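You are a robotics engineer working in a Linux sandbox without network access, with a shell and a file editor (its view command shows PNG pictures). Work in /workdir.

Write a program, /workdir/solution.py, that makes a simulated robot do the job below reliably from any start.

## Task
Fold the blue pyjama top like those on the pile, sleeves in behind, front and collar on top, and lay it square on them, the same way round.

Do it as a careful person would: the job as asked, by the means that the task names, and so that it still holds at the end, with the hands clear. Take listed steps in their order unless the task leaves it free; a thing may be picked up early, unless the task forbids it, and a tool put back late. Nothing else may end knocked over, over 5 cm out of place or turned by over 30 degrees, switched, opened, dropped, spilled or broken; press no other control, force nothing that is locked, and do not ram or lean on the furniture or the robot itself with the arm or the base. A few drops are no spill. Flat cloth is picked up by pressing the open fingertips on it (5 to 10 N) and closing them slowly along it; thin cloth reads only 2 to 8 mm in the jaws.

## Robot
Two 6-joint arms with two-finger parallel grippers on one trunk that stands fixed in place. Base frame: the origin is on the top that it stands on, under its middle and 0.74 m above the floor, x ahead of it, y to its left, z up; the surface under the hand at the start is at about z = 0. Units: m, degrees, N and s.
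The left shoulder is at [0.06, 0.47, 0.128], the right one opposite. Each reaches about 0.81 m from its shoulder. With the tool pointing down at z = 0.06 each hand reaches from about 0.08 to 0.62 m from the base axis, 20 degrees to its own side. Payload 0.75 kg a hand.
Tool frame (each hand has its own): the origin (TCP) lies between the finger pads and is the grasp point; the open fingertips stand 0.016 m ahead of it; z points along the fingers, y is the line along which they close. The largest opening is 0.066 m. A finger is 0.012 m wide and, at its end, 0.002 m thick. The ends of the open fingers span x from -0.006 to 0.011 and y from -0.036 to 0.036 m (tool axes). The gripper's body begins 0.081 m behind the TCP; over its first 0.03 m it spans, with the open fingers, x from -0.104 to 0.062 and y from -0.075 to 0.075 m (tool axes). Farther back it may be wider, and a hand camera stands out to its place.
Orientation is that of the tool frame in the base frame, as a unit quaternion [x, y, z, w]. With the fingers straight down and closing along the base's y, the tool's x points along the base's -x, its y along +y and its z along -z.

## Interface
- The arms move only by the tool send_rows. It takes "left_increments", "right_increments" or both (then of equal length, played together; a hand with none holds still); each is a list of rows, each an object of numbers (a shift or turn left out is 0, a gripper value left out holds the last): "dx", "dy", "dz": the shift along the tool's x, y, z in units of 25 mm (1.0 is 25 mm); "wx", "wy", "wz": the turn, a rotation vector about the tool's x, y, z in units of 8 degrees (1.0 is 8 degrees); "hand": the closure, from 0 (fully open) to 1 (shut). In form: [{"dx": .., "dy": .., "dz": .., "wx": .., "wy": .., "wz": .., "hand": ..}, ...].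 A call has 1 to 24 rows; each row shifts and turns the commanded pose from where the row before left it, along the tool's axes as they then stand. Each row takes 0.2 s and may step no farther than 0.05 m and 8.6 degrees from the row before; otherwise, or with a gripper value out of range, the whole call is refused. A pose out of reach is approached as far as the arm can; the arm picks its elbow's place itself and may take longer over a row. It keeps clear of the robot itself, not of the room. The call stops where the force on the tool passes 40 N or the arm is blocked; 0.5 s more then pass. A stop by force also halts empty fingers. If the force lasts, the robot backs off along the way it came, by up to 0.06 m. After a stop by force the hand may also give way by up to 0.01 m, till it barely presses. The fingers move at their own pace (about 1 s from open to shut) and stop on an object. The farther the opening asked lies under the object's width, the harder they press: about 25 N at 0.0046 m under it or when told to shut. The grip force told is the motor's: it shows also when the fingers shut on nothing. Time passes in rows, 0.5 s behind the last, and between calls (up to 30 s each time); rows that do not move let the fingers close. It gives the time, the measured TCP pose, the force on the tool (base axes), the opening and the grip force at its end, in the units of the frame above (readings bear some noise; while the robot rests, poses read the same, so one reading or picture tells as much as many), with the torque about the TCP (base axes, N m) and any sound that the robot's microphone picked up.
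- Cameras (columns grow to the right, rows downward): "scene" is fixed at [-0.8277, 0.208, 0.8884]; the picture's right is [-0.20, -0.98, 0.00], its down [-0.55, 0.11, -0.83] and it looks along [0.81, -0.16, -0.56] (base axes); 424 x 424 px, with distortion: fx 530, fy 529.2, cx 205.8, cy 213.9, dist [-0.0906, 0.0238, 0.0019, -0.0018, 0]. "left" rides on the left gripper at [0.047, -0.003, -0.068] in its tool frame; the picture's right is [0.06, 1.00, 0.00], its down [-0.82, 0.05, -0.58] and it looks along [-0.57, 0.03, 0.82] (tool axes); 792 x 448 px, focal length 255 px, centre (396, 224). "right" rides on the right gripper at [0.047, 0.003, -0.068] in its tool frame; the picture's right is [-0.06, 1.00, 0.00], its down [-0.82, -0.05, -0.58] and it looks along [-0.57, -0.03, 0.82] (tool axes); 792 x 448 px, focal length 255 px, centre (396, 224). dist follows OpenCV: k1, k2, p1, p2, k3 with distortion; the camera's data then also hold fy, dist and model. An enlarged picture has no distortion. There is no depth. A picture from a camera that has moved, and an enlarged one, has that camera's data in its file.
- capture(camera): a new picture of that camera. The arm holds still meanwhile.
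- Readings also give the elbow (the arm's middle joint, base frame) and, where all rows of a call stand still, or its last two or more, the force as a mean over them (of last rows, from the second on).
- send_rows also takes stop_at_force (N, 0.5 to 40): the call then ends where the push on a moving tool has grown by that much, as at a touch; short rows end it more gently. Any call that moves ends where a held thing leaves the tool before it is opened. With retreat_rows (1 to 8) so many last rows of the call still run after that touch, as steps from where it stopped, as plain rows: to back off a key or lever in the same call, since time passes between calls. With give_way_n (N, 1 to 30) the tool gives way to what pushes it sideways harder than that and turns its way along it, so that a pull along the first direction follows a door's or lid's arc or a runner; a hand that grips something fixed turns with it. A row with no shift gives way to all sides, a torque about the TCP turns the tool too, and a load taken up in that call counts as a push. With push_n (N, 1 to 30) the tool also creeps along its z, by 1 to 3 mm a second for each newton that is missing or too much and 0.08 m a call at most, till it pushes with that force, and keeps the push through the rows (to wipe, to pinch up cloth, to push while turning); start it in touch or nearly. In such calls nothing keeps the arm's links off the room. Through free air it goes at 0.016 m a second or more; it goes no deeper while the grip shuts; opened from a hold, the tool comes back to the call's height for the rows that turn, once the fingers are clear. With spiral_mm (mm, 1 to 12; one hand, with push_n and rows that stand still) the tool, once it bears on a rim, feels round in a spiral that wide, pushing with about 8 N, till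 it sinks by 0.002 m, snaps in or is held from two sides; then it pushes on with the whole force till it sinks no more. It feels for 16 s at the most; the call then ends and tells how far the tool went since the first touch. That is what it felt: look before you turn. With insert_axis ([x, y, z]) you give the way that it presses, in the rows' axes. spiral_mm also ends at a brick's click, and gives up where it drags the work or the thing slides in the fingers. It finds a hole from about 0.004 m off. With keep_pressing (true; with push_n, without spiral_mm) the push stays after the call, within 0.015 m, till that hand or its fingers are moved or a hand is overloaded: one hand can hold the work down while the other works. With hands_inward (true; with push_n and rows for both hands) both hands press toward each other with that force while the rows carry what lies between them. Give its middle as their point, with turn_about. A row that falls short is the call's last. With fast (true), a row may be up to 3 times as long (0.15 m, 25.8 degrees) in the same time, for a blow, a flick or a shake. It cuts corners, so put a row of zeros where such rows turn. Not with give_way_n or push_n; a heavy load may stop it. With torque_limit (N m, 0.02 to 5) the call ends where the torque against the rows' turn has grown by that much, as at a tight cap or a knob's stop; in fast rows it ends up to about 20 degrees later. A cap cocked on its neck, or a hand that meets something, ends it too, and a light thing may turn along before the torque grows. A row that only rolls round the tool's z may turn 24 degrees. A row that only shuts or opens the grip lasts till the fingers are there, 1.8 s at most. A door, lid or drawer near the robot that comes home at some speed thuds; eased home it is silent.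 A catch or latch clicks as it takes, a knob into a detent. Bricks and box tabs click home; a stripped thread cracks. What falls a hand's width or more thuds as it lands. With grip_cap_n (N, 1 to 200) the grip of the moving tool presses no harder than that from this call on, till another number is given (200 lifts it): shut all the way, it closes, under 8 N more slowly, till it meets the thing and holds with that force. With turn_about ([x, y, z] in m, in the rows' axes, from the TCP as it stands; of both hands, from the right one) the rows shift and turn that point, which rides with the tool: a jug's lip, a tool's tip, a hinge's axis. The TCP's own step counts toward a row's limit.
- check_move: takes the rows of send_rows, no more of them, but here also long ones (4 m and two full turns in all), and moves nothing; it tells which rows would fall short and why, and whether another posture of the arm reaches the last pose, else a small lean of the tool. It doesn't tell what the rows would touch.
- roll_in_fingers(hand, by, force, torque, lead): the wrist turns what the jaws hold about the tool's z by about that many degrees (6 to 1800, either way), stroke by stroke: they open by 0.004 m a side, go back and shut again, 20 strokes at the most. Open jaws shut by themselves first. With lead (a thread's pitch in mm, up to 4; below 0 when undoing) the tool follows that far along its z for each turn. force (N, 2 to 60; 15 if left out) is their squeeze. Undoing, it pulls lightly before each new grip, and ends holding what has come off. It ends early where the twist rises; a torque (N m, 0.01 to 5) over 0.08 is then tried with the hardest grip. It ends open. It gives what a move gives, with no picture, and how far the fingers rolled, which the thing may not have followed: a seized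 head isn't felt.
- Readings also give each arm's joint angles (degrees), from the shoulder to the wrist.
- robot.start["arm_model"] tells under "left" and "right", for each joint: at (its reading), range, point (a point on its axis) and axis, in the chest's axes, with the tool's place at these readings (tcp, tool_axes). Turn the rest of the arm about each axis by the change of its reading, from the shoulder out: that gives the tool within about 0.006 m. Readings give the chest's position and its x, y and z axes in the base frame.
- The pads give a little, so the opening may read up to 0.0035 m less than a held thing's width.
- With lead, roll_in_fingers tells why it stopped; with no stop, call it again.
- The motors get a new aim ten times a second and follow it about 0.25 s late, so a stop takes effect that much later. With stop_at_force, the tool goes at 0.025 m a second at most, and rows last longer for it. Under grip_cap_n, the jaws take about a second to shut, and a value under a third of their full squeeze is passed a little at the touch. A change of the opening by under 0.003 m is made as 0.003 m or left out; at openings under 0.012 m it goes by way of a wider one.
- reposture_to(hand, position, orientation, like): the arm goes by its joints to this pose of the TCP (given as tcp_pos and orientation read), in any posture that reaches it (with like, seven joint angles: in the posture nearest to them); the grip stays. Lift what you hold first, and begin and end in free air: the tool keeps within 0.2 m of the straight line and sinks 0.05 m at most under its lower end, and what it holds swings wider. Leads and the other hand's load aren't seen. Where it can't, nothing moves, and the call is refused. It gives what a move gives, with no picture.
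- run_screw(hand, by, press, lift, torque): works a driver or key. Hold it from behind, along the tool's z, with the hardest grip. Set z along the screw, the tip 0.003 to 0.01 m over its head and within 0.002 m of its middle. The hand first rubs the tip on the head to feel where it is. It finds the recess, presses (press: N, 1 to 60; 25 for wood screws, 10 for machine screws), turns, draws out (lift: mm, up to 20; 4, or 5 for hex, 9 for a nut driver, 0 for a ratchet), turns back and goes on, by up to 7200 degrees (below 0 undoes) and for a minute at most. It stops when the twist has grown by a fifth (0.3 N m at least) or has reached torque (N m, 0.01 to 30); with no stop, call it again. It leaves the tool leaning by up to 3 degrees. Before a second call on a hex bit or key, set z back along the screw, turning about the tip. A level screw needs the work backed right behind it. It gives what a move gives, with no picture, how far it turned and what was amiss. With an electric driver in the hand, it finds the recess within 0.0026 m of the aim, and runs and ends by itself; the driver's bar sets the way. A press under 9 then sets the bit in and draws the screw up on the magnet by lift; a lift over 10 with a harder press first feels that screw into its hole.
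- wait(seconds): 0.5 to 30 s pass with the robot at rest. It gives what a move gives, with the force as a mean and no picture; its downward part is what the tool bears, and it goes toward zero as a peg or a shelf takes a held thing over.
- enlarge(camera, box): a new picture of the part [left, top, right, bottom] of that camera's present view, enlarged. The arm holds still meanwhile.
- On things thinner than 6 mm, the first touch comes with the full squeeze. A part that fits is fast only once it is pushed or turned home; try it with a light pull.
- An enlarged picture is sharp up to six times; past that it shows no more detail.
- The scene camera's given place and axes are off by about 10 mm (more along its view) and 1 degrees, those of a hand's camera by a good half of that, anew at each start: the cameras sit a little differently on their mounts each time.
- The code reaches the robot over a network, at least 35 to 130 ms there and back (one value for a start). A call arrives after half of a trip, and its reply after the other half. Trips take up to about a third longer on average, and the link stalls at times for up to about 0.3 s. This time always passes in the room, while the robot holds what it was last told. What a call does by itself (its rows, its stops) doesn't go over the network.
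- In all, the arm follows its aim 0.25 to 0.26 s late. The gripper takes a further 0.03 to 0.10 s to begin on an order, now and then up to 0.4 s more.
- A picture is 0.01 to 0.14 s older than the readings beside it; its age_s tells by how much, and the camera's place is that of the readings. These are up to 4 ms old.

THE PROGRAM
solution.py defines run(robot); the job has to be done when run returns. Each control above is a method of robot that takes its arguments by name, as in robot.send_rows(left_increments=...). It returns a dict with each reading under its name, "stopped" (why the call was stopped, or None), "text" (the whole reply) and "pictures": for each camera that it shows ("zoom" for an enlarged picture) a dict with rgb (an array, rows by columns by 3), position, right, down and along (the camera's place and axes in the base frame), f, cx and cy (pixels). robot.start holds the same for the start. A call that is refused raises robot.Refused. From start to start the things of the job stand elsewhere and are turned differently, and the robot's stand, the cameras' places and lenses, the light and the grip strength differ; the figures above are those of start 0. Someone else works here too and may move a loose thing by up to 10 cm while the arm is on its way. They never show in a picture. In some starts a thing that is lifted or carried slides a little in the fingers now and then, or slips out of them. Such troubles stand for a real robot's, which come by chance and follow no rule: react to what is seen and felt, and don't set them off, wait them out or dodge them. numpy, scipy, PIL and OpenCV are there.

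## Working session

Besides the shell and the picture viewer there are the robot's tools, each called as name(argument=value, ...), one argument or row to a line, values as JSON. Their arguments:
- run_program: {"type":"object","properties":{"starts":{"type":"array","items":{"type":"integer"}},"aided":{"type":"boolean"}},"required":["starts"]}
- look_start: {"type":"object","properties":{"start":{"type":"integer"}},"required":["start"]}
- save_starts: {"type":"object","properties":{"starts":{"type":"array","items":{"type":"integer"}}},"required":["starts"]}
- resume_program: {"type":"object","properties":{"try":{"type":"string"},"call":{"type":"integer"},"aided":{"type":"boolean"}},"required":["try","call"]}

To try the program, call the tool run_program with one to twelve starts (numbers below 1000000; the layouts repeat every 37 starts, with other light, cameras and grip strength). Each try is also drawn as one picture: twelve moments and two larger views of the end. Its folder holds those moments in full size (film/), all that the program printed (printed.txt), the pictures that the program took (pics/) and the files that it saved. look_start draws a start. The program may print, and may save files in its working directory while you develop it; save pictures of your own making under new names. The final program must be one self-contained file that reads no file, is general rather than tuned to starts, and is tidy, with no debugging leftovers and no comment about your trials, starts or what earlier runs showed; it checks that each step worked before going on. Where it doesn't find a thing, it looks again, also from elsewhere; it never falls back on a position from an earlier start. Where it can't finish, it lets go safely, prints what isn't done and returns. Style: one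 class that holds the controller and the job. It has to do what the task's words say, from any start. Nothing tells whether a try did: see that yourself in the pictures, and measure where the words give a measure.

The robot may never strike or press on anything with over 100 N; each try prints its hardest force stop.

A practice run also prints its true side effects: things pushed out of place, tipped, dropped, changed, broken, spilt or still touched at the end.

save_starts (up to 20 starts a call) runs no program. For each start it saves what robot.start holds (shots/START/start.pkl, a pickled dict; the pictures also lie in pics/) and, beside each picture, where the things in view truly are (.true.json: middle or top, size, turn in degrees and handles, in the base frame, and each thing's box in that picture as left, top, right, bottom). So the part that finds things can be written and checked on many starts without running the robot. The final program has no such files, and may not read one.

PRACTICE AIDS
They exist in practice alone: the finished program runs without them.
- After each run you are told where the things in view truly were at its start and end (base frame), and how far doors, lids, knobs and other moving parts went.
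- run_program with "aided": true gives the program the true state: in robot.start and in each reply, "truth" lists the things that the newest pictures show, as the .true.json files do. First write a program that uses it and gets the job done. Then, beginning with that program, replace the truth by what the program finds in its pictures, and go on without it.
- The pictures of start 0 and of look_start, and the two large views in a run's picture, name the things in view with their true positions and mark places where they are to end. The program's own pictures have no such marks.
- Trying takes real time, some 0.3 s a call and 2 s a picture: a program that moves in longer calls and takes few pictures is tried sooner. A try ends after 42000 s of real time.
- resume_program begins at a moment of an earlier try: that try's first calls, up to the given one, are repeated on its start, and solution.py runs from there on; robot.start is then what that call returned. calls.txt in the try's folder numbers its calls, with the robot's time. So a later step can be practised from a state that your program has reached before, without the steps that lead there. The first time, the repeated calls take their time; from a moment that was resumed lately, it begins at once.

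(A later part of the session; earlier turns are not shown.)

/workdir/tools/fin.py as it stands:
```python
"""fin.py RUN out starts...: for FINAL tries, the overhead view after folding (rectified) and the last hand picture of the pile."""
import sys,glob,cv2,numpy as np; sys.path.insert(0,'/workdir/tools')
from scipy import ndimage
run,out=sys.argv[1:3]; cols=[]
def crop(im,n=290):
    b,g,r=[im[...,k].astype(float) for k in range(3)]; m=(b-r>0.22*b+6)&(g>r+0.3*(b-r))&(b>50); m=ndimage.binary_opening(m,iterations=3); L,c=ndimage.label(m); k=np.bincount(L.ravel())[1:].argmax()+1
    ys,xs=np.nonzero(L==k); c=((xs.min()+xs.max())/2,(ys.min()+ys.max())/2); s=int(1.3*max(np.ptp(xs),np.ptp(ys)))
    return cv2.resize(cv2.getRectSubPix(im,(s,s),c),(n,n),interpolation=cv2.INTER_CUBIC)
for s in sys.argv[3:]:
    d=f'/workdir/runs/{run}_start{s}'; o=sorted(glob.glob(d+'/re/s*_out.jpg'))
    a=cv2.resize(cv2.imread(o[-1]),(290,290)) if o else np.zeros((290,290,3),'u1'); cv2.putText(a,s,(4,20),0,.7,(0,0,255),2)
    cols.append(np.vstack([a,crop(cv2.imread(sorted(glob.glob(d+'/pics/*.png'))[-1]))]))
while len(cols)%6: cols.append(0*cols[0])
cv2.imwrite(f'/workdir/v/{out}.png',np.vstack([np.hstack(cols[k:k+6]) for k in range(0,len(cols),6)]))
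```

run_program(
  starts=[1110,1113,1116,1119,1122,1125,1128,1131,1134,1137,1140,1143],
)

```text
start 1110: the program ran to its end; ended at 399 s after 310 calls; force stops 0; side effects: none; picture: runs/060_start1110/film.png
truly, at the start (base frame, m): blue pyjama top middle [0.176, 0.142, 0.028], its own corners (two of the hem, then the upper outer ends) [[0.2, 0.235, 0.004], [0.214, 0.025, 0.002], [0.168, 0.127, 0.001], [0.153, 0.139, 0.001]], the middle of its top edge [0.245, 0.11, 0.002], 16% lying open; dial middle [0.548, -0.64, 0.048], turned to 0.0 degrees (shut 0.0, open 355.0); kitchen timer middle [0.548, -0.64, 0.017], turned -105.0 degrees; folded pink pyjama top middle [0.159, -0.26, 0.039], turned -100.0 degrees; folded green pyjama top middle [0.171, -0.25, 0.013], turned -103.0 degrees
truly, at the end (base frame, m): blue pyjama top middle [0.163, -0.234, 0.069], its own corners (two of the hem, then the upper outer ends) [[0.17, -0.16, 0.057], [0.118, -0.234, 0.053], [0.198, -0.314, 0.055], [0.229, -0.209, 0.066]], the middle of its top edge [0.245, -0.235, 0.066], 21% lying open; dial middle [0.548, -0.64, 0.048], turned to 0.0 degrees (shut 0.0, open 355.0); kitchen timer middle [0.548, -0.64, 0.017], turned -105.0 degrees; folded pink pyjama top middle [0.179, -0.245, 0.039], turned -98.0 degrees
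truly, parts that move: dial turns from 0 (shut) to 355 (open) degrees: 0 at the start, 0 to 0 on the way, 0 at the end

start 1113: the program ran to its end; ended at 360 s after 280 calls; force stops 0; side effects: none; picture: runs/060_start1113/film.png
truly, at the start (base frame, m): blue pyjama top middle [0.177, 0.206, 0.028], its own corners (two of the hem, then the upper outer ends) [[0.148, 0.297, 0.004], [0.272, 0.127, 0.002], [0.178, 0.188, 0.001], [0.159, 0.191, 0.001]], the middle of its top edge [0.253, 0.215, 0.002], 15% lying open; dial middle [0.548, -0.54, 0.048], turned to 0.0 degrees (shut 0.0, open 355.0); kitchen timer middle [0.548, -0.54, 0.017], turned -105.0 degrees; folded pink pyjama top middle [0.23, -0.298, 0.039], turned -103.0 degrees; folded green pyjama top middle [0.242, -0.288, 0.013], turned -105.0 degrees
truly, at the end (base frame, m): blue pyjama top middle [0.228, -0.273, 0.068], its own corners (two of the hem, then the upper outer ends) [[0.262, -0.241, 0.053], [0.195, -0.287, 0.053], [0.28, -0.349, 0.053], [0.31, -0.229, 0.057]], the middle of its top edge [0.325, -0.298, 0.059], 21% lying open; dial middle [0.548, -0.54, 0.048], turned to 0.0 degrees (shut 0.0, open 355.0); kitchen timer middle [0.548, -0.54, 0.017], turned -105.0 degrees; folded pink pyjama top middle [0.236, -0.291, 0.039], turned -102.0 degrees; folded green pyjama top middle [0.243, -0.284, 0.013], turned -103.0 degrees
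truly, parts that move: dial turns from 0 (shut) to 355 (open) degrees: 0 at the start, 0 to 0 on the way, 0 at the end

start 1116: the program ran to its end; ended at 409 s after 297 calls; force stops 0; side effects: none; picture: runs/060_start1116/film.png
truly, at the start (base frame, m): blue pyjama top middle [0.189, 0.23, 0.028], its own corners (two of the hem, then the upper outer ends) [[0.187, 0.326, 0.004], [0.256, 0.128, 0.002], [0.185, 0.214, 0.001], [0.167, 0.222, 0.001]], the middle of its top edge [0.264, 0.218, 0.002], 15% lying open; dial middle [0.548, -0.54, 0.048], turned to 0.0 degrees (shut 0.0, open 355.0); kitchen timer middle [0.548, -0.54, 0.017], turned -105.0 degrees; folded pink pyjama top middle [0.235, -0.254, 0.039], turned -58.0 degrees; folded green pyjama top middle [0.23, -0.235, 0.013], turned -61.0 degrees
truly, at the end (base frame, m): blue pyjama top middle [0.23, -0.271, 0.07], its own corners (two of the hem, then the upper outer ends) [[0.211, -0.205, 0.055], [0.244, -0.312, 0.06], [0.316, -0.289, 0.053], [0.261, -0.227, 0.06]], the middle of its top edge [0.295, -0.206, 0.059], 21% lying open; dial middle [0.548, -0.54, 0.048], turned to 0.0 degrees (shut 0.0, open 355.0); kitchen timer middle [0.548, -0.54, 0.017], turned -105.0 degrees; folded pink pyjama top middle [0.247, -0.272, 0.039], turned -55.0 degrees; folded green pyjama top middle [0.241, -0.256, 0.013], turned -60.0 degrees
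truly, parts that move: dial turns from 0 (shut) to 355 (open) degrees: 0 at the start, 0 to 0 on the way, 0 at the end

start 1119: the program ran to its end; ended at 324 s after 263 calls; force stops 0; side effects: none; picture: runs/060_start1119/film.png
truly, at the start (base frame, m): blue pyjama top middle [0.273, -0.069, 0.028], its own corners (two of the hem, then the upper outer ends) [[0.263, -0.164, 0.004], [0.219, 0.041, 0.002], [0.279, -0.053, 0.001], [0.296, -0.063, 0.001]], the middle of its top edge [0.2, -0.048, 0.002], 16% lying open; folded pink pyjama top middle [0.197, 0.237, 0.039], turned 111.0 degrees; folded green pyjama top middle [0.208, 0.217, 0.013], turned 108.0 degrees
truly, at the end (base frame, m): blue pyjama top middle [0.223, 0.245, 0.066], its own corners (two of the hem, then the upper outer ends) [[0.246, 0.189, 0.054], [0.237, 0.296, 0.054], [0.131, 0.286, 0.053], [0.174, 0.125, 0.044]], the middle of its top edge [0.109, 0.226, 0.058], 25% lying open; folded pink pyjama top middle [0.208, 0.251, 0.039], turned 114.0 degrees

start 1122: the program ran to its end; ended at 376 s after 312 calls; force stops 0; side effects: none; picture: runs/060_start1122/film.png
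truly, at the start (base frame, m): blue pyjama top middle [0.086, 0.14, 0.028], its own corners (two of the hem, then the upper outer ends) [[0.085, 0.236, 0.004], [0.152, 0.037, 0.002], [0.081, 0.124, 0.001], [0.064, 0.132, 0.001]], the middle of its top edge [0.161, 0.127, 0.002], 15% lying open; dial middle [0.448, -0.64, 0.048], turned to 0.0 degrees (shut 0.0, open 355.0); kitchen timer middle [0.448, -0.64, 0.017], turned -105.0 degrees; folded pink pyjama top middle [0.119, -0.229, 0.039], turned -92.0 degrees; folded green pyjama top middle [0.125, -0.216, 0.013], turned -94.0 degrees
truly, at the end (base frame, m): blue pyjama top middle [0.113, -0.208, 0.066], its own corners (two of the hem, then the upper outer ends) [[0.135, -0.144, 0.056], [0.078, -0.227, 0.053], [0.175, -0.278, 0.053], [0.205, -0.162, 0.053]], the middle of its top edge [0.219, -0.229, 0.05], 23% lying open; dial middle [0.448, -0.64, 0.048], turned to 0.0 degrees (shut 0.0, open 355.0); kitchen timer middle [0.448, -0.64, 0.017], turned -105.0 degrees
truly, parts that move: dial turns from 0 (shut) to 355 (open) degrees: 0 at the start, 0 to 0 on the way, 0 at the end

start 1125: the program ran to its end; ended at 347 s after 270 calls; force stops 0; side effects: none; picture: runs/060_start1125/film.png
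truly, at the start (base frame, m): blue pyjama top middle [0.308, -0.074, 0.028], its own corners (two of the hem, then the upper outer ends) [[0.263, -0.158, 0.004], [0.3, 0.049, 0.002], [0.321, -0.061, 0.001], [0.332, -0.077, 0.001]], the middle of its top edge [0.25, -0.026, 0.002], 15% lying open; folded pink pyjama top middle [0.324, 0.323, 0.039], turned 122.0 degrees; folded green pyjama top middle [0.33, 0.303, 0.013], turned 119.0 degrees
truly, at the end (base frame, m): blue pyjama top middle [0.347, 0.318, 0.067], its own corners (two of the hem, then the upper outer ends) [[0.343, 0.269, 0.055], [0.353, 0.368, 0.055], [0.261, 0.331, 0.059], [0.329, 0.221, 0.059]], the middle of its top edge [0.274, 0.26, 0.058], 23% lying open; folded pink pyjama top middle [0.333, 0.307, 0.039], turned 131.0 degrees; folded green pyjama top middle [0.34, 0.295, 0.013], turned 127.0 degrees

start 1128: the program ran to its end; ended at 442 s after 330 calls; force stops 0; side effects: none; picture: runs/060_start1128/film.png
truly, at the start (base frame, m): blue pyjama top middle [0.151, 0.181, 0.028], its own corners (two of the hem, then the upper outer ends) [[0.16, 0.276, 0.004], [0.206, 0.072, 0.002], [0.145, 0.165, 0.001], [0.128, 0.175, 0.001]], the middle of its top edge [0.224, 0.16, 0.002], 15% lying open; dial middle [0.548, -0.54, 0.048], turned to 0.0 degrees (shut 0.0, open 355.0); kitchen timer middle [0.548, -0.54, 0.017], turned -105.0 degrees; folded pink pyjama top middle [0.138, -0.242, 0.039], turned -75.0 degrees; folded green pyjama top middle [0.129, -0.223, 0.013], turned -78.0 degrees
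truly, at the end (base frame, m): blue pyjama top middle [0.117, -0.23, 0.066], its own corners (two of the hem, then the upper outer ends) [[0.076, -0.159, 0.056], [0.094, -0.245, 0.063], [0.2, -0.27, 0.059], [0.204, -0.134, 0.056]], the middle of its top edge [0.222, -0.217, 0.047], 22% lying open; dial middle [0.548, -0.54, 0.048], turned to 0.0 degrees (shut 0.0, open 355.0); kitchen timer middle [0.548, -0.54, 0.017], turned -105.0 degrees
truly, parts that move: dial turns from 0 (shut) to 355 (open) degrees: 0 at the start, 0 to 0 on the way, 0 at the end

start 1131: the program ran to its end; ended at 357 s after 286 calls; force stops 0; side effects: none; picture: runs/060_start1131/film.png
truly, at the start (base frame, m): blue pyjama top middle [0.277, 0.083, 0.028], its own corners (two of the hem, then the upper outer ends) [[0.279, -0.013, 0.004], [0.209, 0.185, 0.002], [0.281, 0.1, 0.001], [0.299, 0.092, 0.001]], the middle of its top edge [0.202, 0.095, 0.002], 16% lying open; folded pink pyjama top middle [0.299, 0.515, 0.039], turned 107.0 degrees; folded green pyjama top middle [0.308, 0.496, 0.013], turned 105.0 degrees
truly, at the end (base frame, m): blue pyjama top middle [0.302, 0.526, 0.069], its own corners (two of the hem, then the upper outer ends) [[0.282, 0.497, 0.056], [0.336, 0.561, 0.053], [0.224, 0.568, 0.053], [0.232, 0.455, 0.053]], the middle of its top edge [0.198, 0.507, 0.059], 22% lying open; folded pink pyjama top middle [0.294, 0.521, 0.039], turned 107.0 degrees; folded green pyjama top middle [0.306, 0.507, 0.013], turned 106.0 degrees

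start 1134: the program ran to its end; ended at 340 s after 273 calls; force stops 0; side effects: none; picture: runs/060_start1134/film.png
truly, at the start (base frame, m): blue pyjama top middle [0.176, 0.076, 0.028], its own corners (two of the hem, then the upper outer ends) [[0.178, 0.172, 0.004], [0.24, -0.028, 0.002], [0.171, 0.06, 0.001], [0.154, 0.068, 0.001]], the middle of its top edge [0.25, 0.061, 0.002], 15% lying open; folded pink pyjama top middle [0.255, -0.26, 0.039], turned -111.0 degrees; folded green pyjama top middle [0.269, -0.253, 0.013], turned -114.0 degrees
truly, at the end (base frame, m): blue pyjama top middle [0.233, -0.253, 0.067], its own corners (two of the hem, then the upper outer ends) [[0.261, -0.207, 0.054], [0.194, -0.252, 0.053], [0.287, -0.335, 0.055], [0.337, -0.215, 0.058]], the middle of its top edge [0.329, -0.292, 0.057], 22% lying open; dial middle [0.548, -0.64, 0.048], turned to 0.0 degrees (shut 0.0, open 355.0); folded pink pyjama top middle [0.246, -0.265, 0.039], turned -101.0 degrees; kitchen timer middle [0.548, -0.64, 0.017], turned -105.0 degrees; folded green pyjama top middle [0.251, -0.261, 0.013], turned -103.0 degrees
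truly, parts that move: dial turns from 0 (shut) to 355 (open) degrees: 0 at the start, 0 to 0 on the way, 0 at the end

start 1137: the program ran to its end; ended at 384 s after 285 calls; force stops 0; side effects: none; picture: runs/060_start1137/film.png
truly, at the start (base frame, m): blue pyjama top middle [0.299, -0.121, 0.028], its own corners (two of the hem, then the upper outer ends) [[0.277, -0.214, 0.004], [0.259, -0.005, 0.002], [0.307, -0.106, 0.001], [0.322, -0.118, 0.001]], the middle of its top edge [0.229, -0.09, 0.002], 16% lying open; folded pink pyjama top middle [0.145, 0.207, 0.039], turned 60.0 degrees; folded green pyjama top middle [0.129, 0.203, 0.013], turned 57.0 degrees
truly, at the end (base frame, m): blue pyjama top middle [0.16, 0.194, 0.066], its own corners (two of the hem, then the upper outer ends) [[0.123, 0.137, 0.056], [0.194, 0.197, 0.065], [0.134, 0.3, 0.053], [0.048, 0.186, 0.053]], the middle of its top edge [0.069, 0.269, 0.059], 24% lying open
truly, parts that move: dial turns from 0 (shut) to 355 (open) degrees: 0 at the start, 0 to 0 on the way, 0 at the end

start 1140: the program ran to its end; ended at 413 s after 328 calls; force stops 0; side effects: none; picture: runs/060_start1140/film.png
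truly, at the start (base frame, m): blue pyjama top middle [0.266, -0.006, 0.028], its own corners (two of the hem, then the upper outer ends) [[0.256, -0.101, 0.004], [0.211, 0.104, 0.002], [0.272, 0.01, 0.001], [0.289, 0.0, 0.001]], the middle of its top edge [0.193, 0.015, 0.002], 16% lying open; folded pink pyjama top middle [0.313, 0.413, 0.039], turned 59.0 degrees; folded green pyjama top middle [0.297, 0.41, 0.013], turned 56.0 degrees
truly, at the end (base frame, m): blue pyjama top middle [0.331, 0.406, 0.065], its own corners (two of the hem, then the upper outer ends) [[0.281, 0.387, 0.056], [0.367, 0.421, 0.068], [0.304, 0.5, 0.053], [0.216, 0.398, 0.053]], the middle of its top edge [0.239, 0.479, 0.056], 24% lying open; folded pink pyjama top middle [0.32, 0.418, 0.039], turned 59.0 degrees
truly, parts that move: dial turns from 0 (shut) to 355 (open) degrees: 0 at the start, 0 to 0 on the way, 0 at the end

start 1143: the program ran to its end; ended at 325 s after 264 calls; force stops 0; side effects: none; picture: runs/060_start1143/film.png
truly, at the start (base frame, m): blue pyjama top middle [0.142, -0.128, 0.028], its own corners (two of the hem, then the upper outer ends) [[0.104, -0.216, 0.004], [0.122, -0.007, 0.002], [0.152, -0.114, 0.001], [0.165, -0.129, 0.001]], the middle of its top edge [0.079, -0.086, 0.002], 15% lying open; folded pink pyjama top middle [0.064, 0.244, 0.039], turned 92.0 degrees
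truly, at the end (base frame, m): blue pyjama top middle [0.077, 0.223, 0.067], its own corners (two of the hem, then the upper outer ends) [[0.034, 0.186, 0.054], [0.135, 0.253, 0.053], [0.037, 0.29, 0.055], [-0.013, 0.166, 0.054]], the middle of its top edge [-0.007, 0.227, 0.058], 23% lying open
```

save_starts(
  starts=[1110,1113,1116,1119,1122,1125,1128,1131,1134,1137,1140,1143],
)

```text
shots/1110: start.pkl, pics/000_scene.true.json, pics/000_right.true.json, pics/000_left.true.json
shots/1113: start.pkl, pics/000_scene.true.json, pics/000_right.true.json, pics/000_left.true.json
shots/1116: start.pkl, pics/000_scene.true.json, pics/000_right.true.json, pics/000_left.true.json
shots/1119: start.pkl, pics/000_scene.true.json, pics/000_right.true.json, pics/000_left.true.json
shots/1122: start.pkl, pics/000_scene.true.json, pics/000_right.true.json, pics/000_left.true.json
shots/1125: start.pkl, pics/000_scene.true.json, pics/000_right.true.json, pics/000_left.true.json
shots/1128: start.pkl, pics/000_scene.true.json, pics/000_right.true.json, pics/000_left.true.json
shots/1131: start.pkl, pics/000_scene.true.json, pics/000_right.true.json, pics/000_left.true.json
shots/1134: start.pkl, pics/000_scene.true.json, pics/000_right.true.json, pics/000_left.true.json
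shots/1137: start.pkl, pics/000_scene.true.json, pics/000_right.true.json, pics/000_left.true.json
shots/1140: start.pkl, pics/000_scene.true.json, pics/000_right.true.json, pics/000_left.true.json
shots/1143: start.pkl, pics/000_scene.true.json, pics/000_right.true.json, pics/000_left.true.json
```

```bash
cd /workdir; cat > tools/judge.sh <<'E'
#!/bin/bash
# judge.sh RUN : measures of a FINAL-build run (needs save_starts and a matching tools/sol.py)
cd /workdir; S=$(ls -d runs/$1_start* | sed 's/.*start//'); echo $S | xargs -n1 -P2 sh -c "OMP_NUM_THREADS=1 python3 tools/rerun.py $1 \$0 2>&1 | tail -1 | cut -c1-100"
for s in $S; do echo "== $s" $(cat runs/$1_start$s/printed.txt) spreads $(grep -c PULLS runs/$1_start$s/re/log.txt) unroll $(grep -c UNROLL runs/$1_start$s/re/log.txt) $(grep TOP runs/$1_start$s/re/log.txt | sed -E "s/.*'length': ([0-9.]+), 'star': ([0-9.]+).*/\1,\2/"); grep -E "sides|TUCK" runs/$1_start$s/re/log.txt | sed 's/ pile.*//'; done
python3 tools/fin.py $1 f$1 $S
E
chmod +x tools/judge.sh; tools/judge.sh 060
```

```text
== 1110 spreads 1 unroll 0 0.236,0.059 0.202,0.08
   sides [(-60, 112, 100), (74, 99, 88), (-48, 98, 87), (62, 98, 92)]
== 1113 spreads 1 unroll 0 0.234,0.06 0.194,0.096
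   sides [(74, 100, 89), (72, 104, 90), (-46, 112, 102), (-58, 100, 89)]
== 1116 spreads 1 unroll 0 0.238,0.058 0.234,0.06 0.202,0.097
   sides [(-70, 108, 95), (80, 106, 93), (-54, 104, 90), (78, 92, 85)]
== 1119 spreads 1 unroll 0 0.232,0.063 0.198,0.096
   sides [(46, 109, 105), (24, 105, 98), (-6, 119, 115), (80, 97, 87)]
== 1122 spreads 1 unroll 0 0.234,0.06 0.192,0.096
   sides [(0, 110, 99), (50, 107, 97), (-56, 107, 94), (56, 96, 90)]
== 1125 spreads 1 unroll 0 0.238,0.063 0.202,0.095
   sides [(38, 108, 103), (50, 103, 94), (-28, 106, 102), (84, 99, 88)]
== 1128 spreads 1 unroll 0 0.232,0.061 0.222,0.06 0.218,0.068 0.192,0.067 0.192,0.09
   sides [(-72, 106, 95), (86, 124, 106), (-86, 112, 95), (78, 94, 83)]
TUCK [1.    0.086 0.124 0.105 0.058]
   sides [(-72, 106, 95), (38, 121, 104), (-76, 112, 95), (78, 94, 84)]
== 1131 spreads 1 unroll 0 0.232,0.062 0.198,0.094 0.198,0.094
   sides [(50, 113, 107), (34, 105, 96), (-40, 95, 91), (86, 99, 89)]
== 1134 spreads 1 unroll 0 0.234,0.061 0.192,0.098
   sides [(-72, 112, 100), (46, 109, 87), (-74, 106, 97), (-34, 101, 93)]
== 1137 spreads 1 unroll 0 0.23,0.063 0.196,0.095
   sides [(34, 110, 106), (42, 112, 100), (-10, 113, 111), (-56, 100, 91)]
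== 1140 spreads 1 unroll 0 0.234,0.062 0.2,0.096 0.2,0.096
   sides [(54, 108, 101), (36, 111, 101), (-32, 110, 107), (52, 98, 94)]
== 1143 spreads 1 unroll 0 0.21,0.078 0.196,0.089
   sides [(2, 112, 109), (74, 116, 101), (-52, 104, 96), (-18, 102, 89)]
```

View /workdir/v/f060.png

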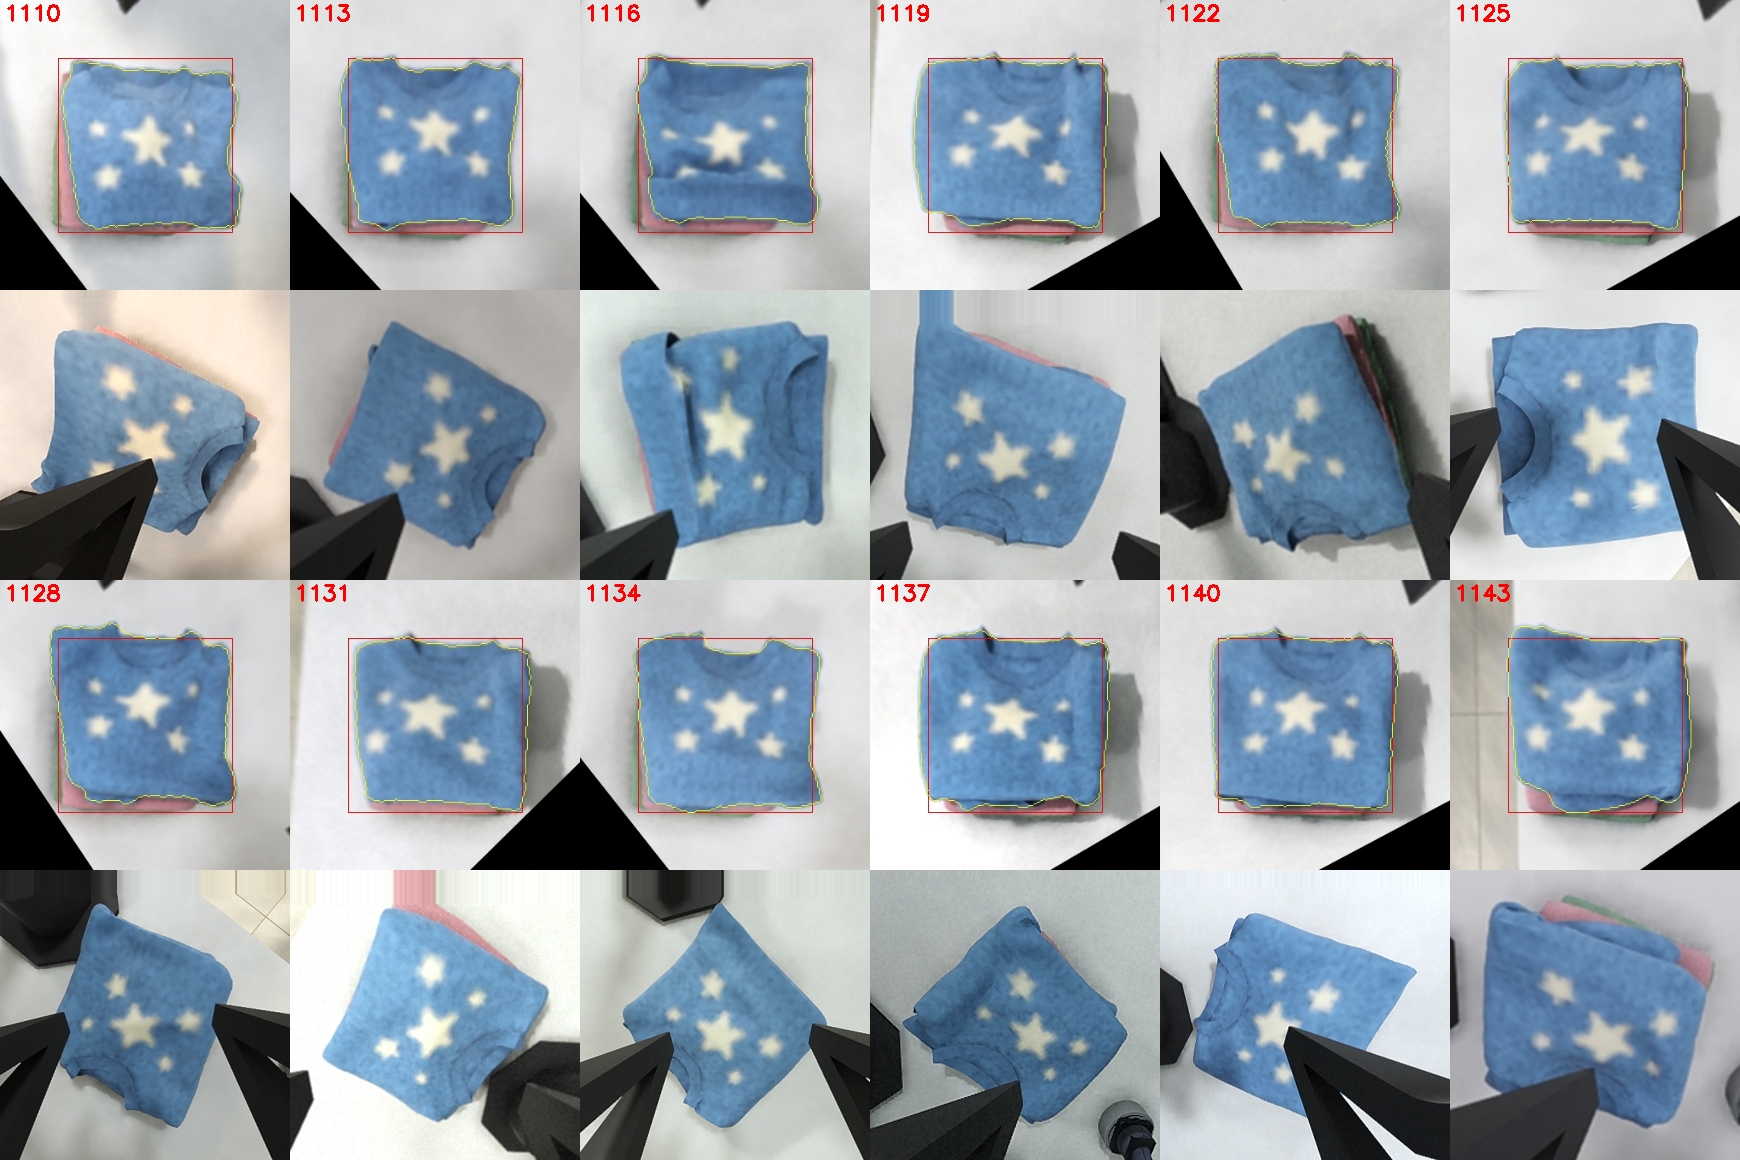

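run_program(
  starts=[1149,1152,1155,1158,1161,1164,1167,1170,1173,1176,1179,1182],
)

```text
start 1149: the program ran to its end; ended at 367 s after 294 calls; force stops 0; side effects: none; picture: runs/062_start1149/film.png
truly, at the start (base frame, m): blue pyjama top middle [0.185, -0.13, 0.028], its own corners (two of the hem, then the upper outer ends) [[0.204, -0.223, 0.004], [0.101, -0.04, 0.002], [0.187, -0.112, 0.001], [0.205, -0.117, 0.001]], the middle of its top edge [0.109, -0.13, 0.002], 15% lying open; folded pink pyjama top middle [0.228, 0.276, 0.039], turned 74.0 degrees; folded green pyjama top middle [0.215, 0.268, 0.013], turned 71.0 degrees
truly, at the end (base frame, m): blue pyjama top middle [0.232, 0.251, 0.066], its own corners (two of the hem, then the upper outer ends) [[0.232, 0.184, 0.056], [0.24, 0.271, 0.063], [0.186, 0.339, 0.053], [0.124, 0.2, 0.053]], the middle of its top edge [0.13, 0.295, 0.059], 24% lying open; folded pink pyjama top middle [0.218, 0.261, 0.039], turned 77.0 degrees; folded green pyjama top middle [0.212, 0.258, 0.013], turned 77.0 degrees
truly, parts that move: dial turns from 0 (shut) to 355 (open) degrees: 0 at the start, 0 to 0 on the way, 0 at the end

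start 1152: the program ran to its end; ended at 354 s after 286 calls; force stops 0; side effects: none; picture: runs/062_start1152/film.png
truly, at the start (base frame, m): blue pyjama top middle [0.138, -0.219, 0.028], its own corners (two of the hem, then the upper outer ends) [[0.1, -0.307, 0.004], [0.118, -0.098, 0.002], [0.148, -0.205, 0.001], [0.161, -0.22, 0.001]], the middle of its top edge [0.074, -0.177, 0.002], 16% lying open; folded pink pyjama top middle [0.195, 0.204, 0.039], turned 72.0 degrees; folded green pyjama top middle [0.182, 0.197, 0.013], turned 69.0 degrees
truly, at the end (base frame, m): blue pyjama top middle [0.218, 0.183, 0.068], its own corners (two of the hem, then the upper outer ends) [[0.203, 0.141, 0.056], [0.258, 0.207, 0.067], [0.185, 0.262, 0.053], [0.11, 0.136, 0.053]], the middle of its top edge [0.12, 0.228, 0.059], 23% lying open
truly, parts that move: dial turns from 0 (shut) to 355 (open) degrees: 0 at the start, 0 to 0 on the way, 0 at the end

start 1155: the program ran to its end; ended at 328 s after 247 calls; force stops 0; side effects: none; picture: runs/062_start1155/film.png
truly, at the start (base frame, m): blue pyjama top middle [0.237, -0.143, 0.028], its own corners (two of the hem, then the upper outer ends) [[0.247, -0.238, 0.004], [0.161, -0.046, 0.002], [0.24, -0.125, 0.001], [0.258, -0.132, 0.001]], the middle of its top edge [0.162, -0.136, 0.002], 16% lying open
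truly, at the end (base frame, m): blue pyjama top middle [0.107, 0.217, 0.066], its own corners (two of the hem, then the upper outer ends) [[0.114, 0.146, 0.055], [0.111, 0.273, 0.061], [0.057, 0.289, 0.061], [0.011, 0.167, 0.053]], the middle of its top edge [0.007, 0.233, 0.059], 23% lying open
truly, parts that move: dial turns from 0 (shut) to 355 (open) degrees: 0 at the start, 0 to 0 on the way, 0 at the end

start 1158: the program ran to its end; ended at 450 s after 360 calls; force stops 0; side effects: none; picture: runs/062_start1158/film.png
truly, at the start (base frame, m): blue pyjama top middle [0.237, 0.094, 0.028], its own corners (two of the hem, then the upper outer ends) [[0.217, 0.0, 0.004], [0.195, 0.209, 0.002], [0.245, 0.109, 0.001], [0.26, 0.097, 0.001]], the middle of its top edge [0.167, 0.123, 0.002], 16% lying open; folded pink pyjama top middle [0.295, 0.447, 0.039], turned 77.0 degrees; folded green pyjama top middle [0.283, 0.438, 0.013], turned 74.0 degrees
truly, at the end (base frame, m): blue pyjama top middle [0.32, 0.433, 0.068], its own corners (two of the hem, then the upper outer ends) [[0.286, 0.413, 0.056], [0.36, 0.492, 0.056], [0.273, 0.496, 0.055], [0.244, 0.354, 0.055]], the middle of its top edge [0.23, 0.447, 0.058], 23% lying open; folded pink pyjama top middle [0.308, 0.442, 0.039], turned 86.0 degrees; folded green pyjama top middle [0.306, 0.432, 0.013], turned 86.0 degrees

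start 1161: the program ran to its end; ended at 349 s after 278 calls; force stops 0; side effects: none; picture: runs/062_start1161/film.png
truly, at the start (base frame, m): blue pyjama top middle [0.293, -0.14, 0.028], its own corners (two of the hem, then the upper outer ends) [[0.278, -0.235, 0.004], [0.244, -0.028, 0.002], [0.3, -0.124, 0.001], [0.316, -0.135, 0.001]], the middle of its top edge [0.221, -0.115, 0.002], 16% lying open; folded pink pyjama top middle [0.256, 0.258, 0.039], turned 89.0 degrees; folded green pyjama top middle [0.252, 0.245, 0.013], turned 87.0 degrees
truly, at the end (base frame, m): blue pyjama top middle [0.271, 0.232, 0.066], its own corners (two of the hem, then the upper outer ends) [[0.291, 0.182, 0.056], [0.322, 0.285, 0.056], [0.211, 0.325, 0.053], [0.182, 0.178, 0.053]], the middle of its top edge [0.17, 0.254, 0.059], 24% lying open; folded pink pyjama top middle [0.26, 0.244, 0.039], turned 87.0 degrees
truly, parts that move: dial turns from 0 (shut) to 355 (open) degrees: 0 at the start, 0 to 0 on the way, 0 at the end

start 1164: the program ran to its end; ended at 365 s after 278 calls; force stops 0; side effects: none; picture: runs/062_start1164/film.png
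truly, at the start (base frame, m): blue pyjama top middle [0.265, -0.226, 0.028], its own corners (two of the hem, then the upper outer ends) [[0.217, -0.308, 0.004], [0.262, -0.103, 0.002], [0.278, -0.213, 0.001], [0.289, -0.23, 0.001]], the middle of its top edge [0.208, -0.176, 0.002], 16% lying open; folded pink pyjama top middle [0.173, 0.273, 0.039], turned 117.0 degrees; folded green pyjama top middle [0.181, 0.254, 0.013], turned 114.0 degrees
truly, at the end (base frame, m): blue pyjama top middle [0.195, 0.267, 0.069], its own corners (two of the hem, then the upper outer ends) [[0.186, 0.206, 0.055], [0.231, 0.308, 0.056], [0.121, 0.306, 0.06], [0.165, 0.194, 0.055]], the middle of its top edge [0.121, 0.23, 0.058], 23% lying open; folded pink pyjama top middle [0.178, 0.263, 0.039], turned 118.0 degrees
truly, parts that move: dial turns from 0 (shut) to 355 (open) degrees: 0 at the start, 0 to 0 on the way, 0 at the end

start 1167: the program ran to its end; ended at 359 s after 267 calls; force stops 0; side effects: none; picture: runs/062_start1167/film.png
truly, at the start (base frame, m): blue pyjama top middle [0.28, -0.152, 0.028], its own corners (two of the hem, then the upper outer ends) [[0.251, -0.243, 0.004], [0.248, -0.034, 0.002], [0.289, -0.137, 0.001], [0.303, -0.151, 0.001]], the middle of its top edge [0.213, -0.117, 0.002], 16% lying open; folded pink pyjama top middle [0.334, 0.342, 0.039], turned 113.0 degrees; folded green pyjama top middle [0.344, 0.323, 0.013], turned 110.0 degrees
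truly, at the end (base frame, m): blue pyjama top middle [0.348, 0.356, 0.066], its own corners (two of the hem, then the upper outer ends) [[0.384, 0.31, 0.055], [0.375, 0.397, 0.061], [0.261, 0.381, 0.059], [0.29, 0.244, 0.053]], the middle of its top edge [0.243, 0.311, 0.058], 24% lying open; folded pink pyjama top middle [0.331, 0.351, 0.039], turned 119.0 degrees; folded green pyjama top middle [0.34, 0.336, 0.013], turned 115.0 degrees
truly, parts that move: dial turns from 0 (shut) to 355 (open) degrees: 0 at the start, 0 to 0 on the way, 0 at the end

start 1170: the program ran to its end; ended at 399 s after 290 calls; force stops 0; side effects: none; picture: runs/062_start1170/film.png
truly, at the start (base frame, m): blue pyjama top middle [0.131, 0.219, 0.028], its own corners (two of the hem, then the upper outer ends) [[0.106, 0.311, 0.004], [0.22, 0.135, 0.002], [0.13, 0.201, 0.001], [0.111, 0.205, 0.001]], the middle of its top edge [0.206, 0.224, 0.002], 16% lying open; dial middle [0.548, -0.54, 0.048], turned to 0.0 degrees (shut 0.0, open 355.0); kitchen timer middle [0.548, -0.54, 0.017], turned -105.0 degrees; folded pink pyjama top middle [0.245, -0.257, 0.039], turned -99.0 degrees; folded green pyjama top middle [0.256, -0.246, 0.013], turned -101.0 degrees
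truly, at the end (base frame, m): blue pyjama top middle [0.239, -0.244, 0.068], its own corners (two of the hem, then the upper outer ends) [[0.284, -0.208, 0.054], [0.201, -0.251, 0.053], [0.288, -0.318, 0.053], [0.316, -0.232, 0.057]], the middle of its top edge [0.334, -0.258, 0.058], 22% lying open; dial middle [0.548, -0.54, 0.048], turned to 0.0 degrees (shut 0.0, open 355.0); kitchen timer middle [0.548, -0.54, 0.017], turned -105.0 degrees; folded pink pyjama top middle [0.247, -0.263, 0.039], turned -100.0 degrees; folded green pyjama top middle [0.255, -0.259, 0.013], turned -103.0 degrees
truly, parts that move: dial turns from 0 (shut) to 355 (open) degrees: 0 at the start, 0 to 0 on the way, 0 at the end

start 1173: the program ran to its end; ended at 371 s after 297 calls; force stops 0; side effects: none; picture: runs/062_start1173/film.png
truly, at the start (base frame, m): blue pyjama top middle [0.186, -0.197, 0.028], its own corners (two of the hem, then the upper outer ends) [[0.187, -0.293, 0.004], [0.119, -0.095, 0.002], [0.19, -0.181, 0.001], [0.208, -0.189, 0.001]], the middle of its top edge [0.111, -0.184, 0.002], 15% lying open; folded pink pyjama top middle [0.305, 0.228, 0.039], turned 85.0 degrees; folded green pyjama top middle [0.295, 0.216, 0.013], turned 82.0 degrees
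truly, at the end (base frame, m): blue pyjama top middle [0.316, 0.226, 0.065], its own corners (two of the hem, then the upper outer ends) [[0.326, 0.161, 0.056], [0.341, 0.243, 0.063], [0.265, 0.301, 0.057], [0.206, 0.165, 0.053]], the middle of its top edge [0.203, 0.246, 0.058], 24% lying open; folded pink pyjama top middle [0.298, 0.229, 0.039], turned 88.0 degrees
truly, parts that move: dial turns from 0 (shut) to 355 (open) degrees: 0 at the start, 0 to 0 on the way, 0 at the end
The blue top does not lie neatly on the pile.

start 1176: the program ran to its end; ended at 368 s after 270 calls; force stops 0; side effects: none; picture: runs/062_start1176/film.png
truly, at the start (base frame, m): blue pyjama top middle [0.238, -0.116, 0.028], its own corners (two of the hem, then the upper outer ends) [[0.236, -0.212, 0.004], [0.174, -0.012, 0.002], [0.243, -0.1, 0.001], [0.26, -0.108, 0.001]], the middle of its top edge [0.164, -0.101, 0.002], 16% lying open; folded pink pyjama top middle [0.276, 0.182, 0.039], turned 84.0 degrees; folded green pyjama top middle [0.266, 0.17, 0.013], turned 82.0 degrees
truly, at the end (base frame, m): blue pyjama top middle [0.278, 0.178, 0.066], its own corners (two of the hem, then the upper outer ends) [[0.266, 0.126, 0.056], [0.306, 0.214, 0.072], [0.21, 0.243, 0.053], [0.177, 0.11, 0.053]], the middle of its top edge [0.162, 0.196, 0.056], 24% lying open
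truly, parts that move: dial turns from 0 (shut) to 355 (open) degrees: 0 at the start, 0 to 0 on the way, 0 at the end

start 1179: the program ran to its end; ended at 453 s after 355 calls; force stops 0; side effects: none; picture: runs/062_start1179/film.png
truly, at the start (base frame, m): blue pyjama top middle [0.263, -0.088, 0.028], its own corners (two of the hem, then the upper outer ends) [[0.272, -0.184, 0.004], [0.189, 0.009, 0.002], [0.267, -0.071, 0.001], [0.284, -0.078, 0.001]], the middle of its top edge [0.188, -0.081, 0.002], 15% lying open; folded pink pyjama top middle [0.315, 0.423, 0.039], turned 94.0 degrees; folded green pyjama top middle [0.317, 0.409, 0.013], turned 91.0 degrees
truly, at the end (base frame, m): blue pyjama top middle [0.33, 0.439, 0.065], its own corners (two of the hem, then the upper outer ends) [[0.321, 0.377, 0.055], [0.375, 0.497, 0.054], [0.248, 0.497, 0.053], [0.237, 0.364, 0.053]], the middle of its top edge [0.214, 0.447, 0.057], 24% lying open; folded pink pyjama top middle [0.317, 0.438, 0.039], turned 95.0 degrees
truly, parts that move: dial turns from 0 (shut) to 355 (open) degrees: 0 at the start, 0 to 0 on the way, 0 at the end

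start 1182: the program ran to its end; ended at 338 s after 248 calls; force stops 0; side effects: none; picture: runs/062_start1182/film.png
truly, at the start (base frame, m): blue pyjama top middle [0.154, 0.159, 0.028], its own corners (two of the hem, then the upper outer ends) [[0.186, 0.249, 0.004], [0.182, 0.04, 0.002], [0.144, 0.145, 0.001], [0.131, 0.158, 0.001]], the middle of its top edge [0.22, 0.121, 0.002], 16% lying open; dial middle [0.548, -0.54, 0.048], turned to 0.0 degrees (shut 0.0, open 355.0); kitchen timer middle [0.548, -0.54, 0.017], turned -105.0 degrees; folded pink pyjama top middle [0.249, -0.135, 0.039], turned -64.0 degrees; folded green pyjama top middle [0.241, -0.116, 0.013], turned -67.0 degrees
truly, at the end (base frame, m): blue pyjama top middle [0.236, -0.145, 0.067], its own corners (two of the hem, then the upper outer ends) [[0.2, -0.084, 0.055], [0.203, -0.184, 0.053], [0.323, -0.164, 0.063], [0.3, -0.05, 0.053]], the middle of its top edge [0.332, -0.098, 0.055], 22% lying open; dial middle [0.548, -0.54, 0.048], turned to 0.0 degrees (shut 0.0, open 355.0); kitchen timer middle [0.548, -0.54, 0.017], turned -105.0 degrees
truly, parts that move: dial turns from 0 (shut) to 355 (open) degrees: 0 at the start, 0 to 0 on the way, 0 at the end
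```

save_starts(
  starts=[1149,1152,1155,1158,1161,1164,1167,1170,1173,1176,1179,1182],
)

```text
shots/1149: start.pkl, pics/000_scene.true.json, pics/000_right.true.json, pics/000_left.true.json
shots/1152: start.pkl, pics/000_scene.true.json, pics/000_right.true.json, pics/000_left.true.json
shots/1155: start.pkl, pics/000_scene.true.json, pics/000_right.true.json, pics/000_left.true.json
shots/1158: start.pkl, pics/000_scene.true.json, pics/000_right.true.json, pics/000_left.true.json
shots/1161: start.pkl, pics/000_scene.true.json, pics/000_right.true.json, pics/000_left.true.json
shots/1164: start.pkl, pics/000_scene.true.json, pics/000_right.true.json, pics/000_left.true.json
shots/1167: start.pkl, pics/000_scene.true.json, pics/000_right.true.json, pics/000_left.true.json
shots/1170: start.pkl, pics/000_scene.true.json, pics/000_right.true.json, pics/000_left.true.json
shots/1173: start.pkl, pics/000_scene.true.json, pics/000_right.true.json, pics/000_left.true.json
shots/1176: start.pkl, pics/000_scene.true.json, pics/000_right.true.json, pics/000_left.true.json
shots/1179: start.pkl, pics/000_scene.true.json, pics/000_right.true.json, pics/000_left.true.json
shots/1182: start.pkl, pics/000_scene.true.json, pics/000_right.true.json, pics/000_left.true.json
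```

```bash
cd /workdir; tools/judge.sh 062
```

```text
== 1149 spreads 1 unroll 0 0.234,0.063 0.222,0.062 0.196,0.098
   sides [(26, 121, 117), (28, 105, 97), (26, 106, 103), (90, 97, 88)]
== 1152 spreads 1 unroll 0 0.228,0.064 0.196,0.097
   sides [(38, 106, 102), (78, 114, 94), (-36, 111, 106), (76, 102, 80)]
TUCK [1.    0.078 0.114 0.094 0.058]
   sides [(38, 106, 102), (68, 103, 92), (-50, 112, 106), (78, 102, 80)]
== 1155 spreads 1 unroll 0 0.232,0.062 0.198,0.094
   sides [(68, 109, 101), (60, 115, 99), (-38, 106, 103), (66, 93, 80)]
== 1158 spreads 1 unroll 0 0.234,0.063 0.232,0.064 0.202,0.096 0.202,0.095
   sides [(24, 105, 102), (72, 114, 96), (-66, 122, 113), (-44, 108, 90)]
TUCK [ 3.    -0.044  0.108  0.09   0.058]
   sides [(32, 105, 102), (72, 114, 96), (-62, 121, 113), (76, 94, 86)]
TUCK [1.    0.072 0.114 0.096 0.058]
   sides [(26, 105, 102), (46, 107, 93), (-58, 121, 113), (72, 96, 87)]
== 1161 spreads 1 unroll 0 0.228,0.062 0.198,0.087
   sides [(50, 113, 104), (78, 116, 97), (4, 112, 110), (-48, 96, 81)]
TUCK [1.    0.078 0.116 0.097 0.058]
   sides [(44, 111, 104), (68, 113, 99), (-6, 112, 109), (-46, 96, 82)]
== 1164 spreads 1 unroll 0 0.222,0.065 0.196,0.093
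   sides [(16, 109, 105), (78, 104, 96), (2, 111, 108), (86, 96, 86)]
== 1167 spreads 1 unroll 0 0.234,0.062 0.196,0.097
   sides [(52, 111, 102), (84, 115, 96), (-82, 107, 99), (-24, 108, 96)]
TUCK [1.    0.084 0.115 0.096 0.058]
   sides [(52, 111, 102), (70, 106, 95), (-80, 108, 99), (-26, 108, 96)]
== 1170 spreads 1 unroll 0 0.228,0.065 0.226,0.065 0.196,0.097
   sides [(88, 99, 89), (90, 120, 101), (-68, 107, 92), (-54, 101, 86)]
TUCK [1.    0.09  0.12  0.101 0.058]
   sides [(90, 99, 89), (86, 110, 101), (-64, 107, 92), (-54, 101, 86)]
== 1173 The blue top does not lie neatly on the pile. spreads 1 unroll 0 0.232,0.062 0.196,0.099
   sides [(50, 116, 108), (74, 111, 95), (-20, 102, 100), (-12, 115, 95)]
TUCK [ 3.    -0.012  0.115  0.095  0.058]
   sides [(48, 115, 108), (74, 111, 95), (-20, 102, 100), (-12, 115, 93)]
TUCK [ 3.    -0.024  0.115  0.093  0.062]
   sides [(44, 115, 108), (74, 111, 95), (-22, 103, 100), (-8, 115, 92)]
TUCK [3.    0.004 0.115 0.092 0.059]
   sides [(50, 116, 108), (74, 111, 95), (-24, 102, 100), (-8, 115, 93)]
== 1176 spreads 1 unroll 0 0.234,0.062 0.202,0.098
   sides [(48, 113, 106), (66, 112, 106), (-30, 107, 102), (64, 95, 86)]
== 1179 spreads 1 unroll 0 0.234,0.064 0.228,0.062 0.228,0.063 0.218,0.062 0.198,0.091
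   sides [(48, 112, 106), (30, 114, 102), (-22, 107, 105), (-24, 106, 91)]
TUCK [ 3.    -0.024  0.106  0.091  0.058]
   sides [(44, 112, 106), (30, 114, 102), (-16, 107, 105), (-24, 106, 91)]
TUCK [ 3.    -0.036  0.106  0.091  0.062]
   sides [(46, 112, 106), (36, 112, 101), (-18, 106, 105), (-22, 104, 91)]
== 1182 spreads 1 unroll 0 0.236,0.061 0.192,0.099
   sides [(64, 103, 92), (74, 107, 92), (-82, 104, 89), (-12, 102, 93)]
```

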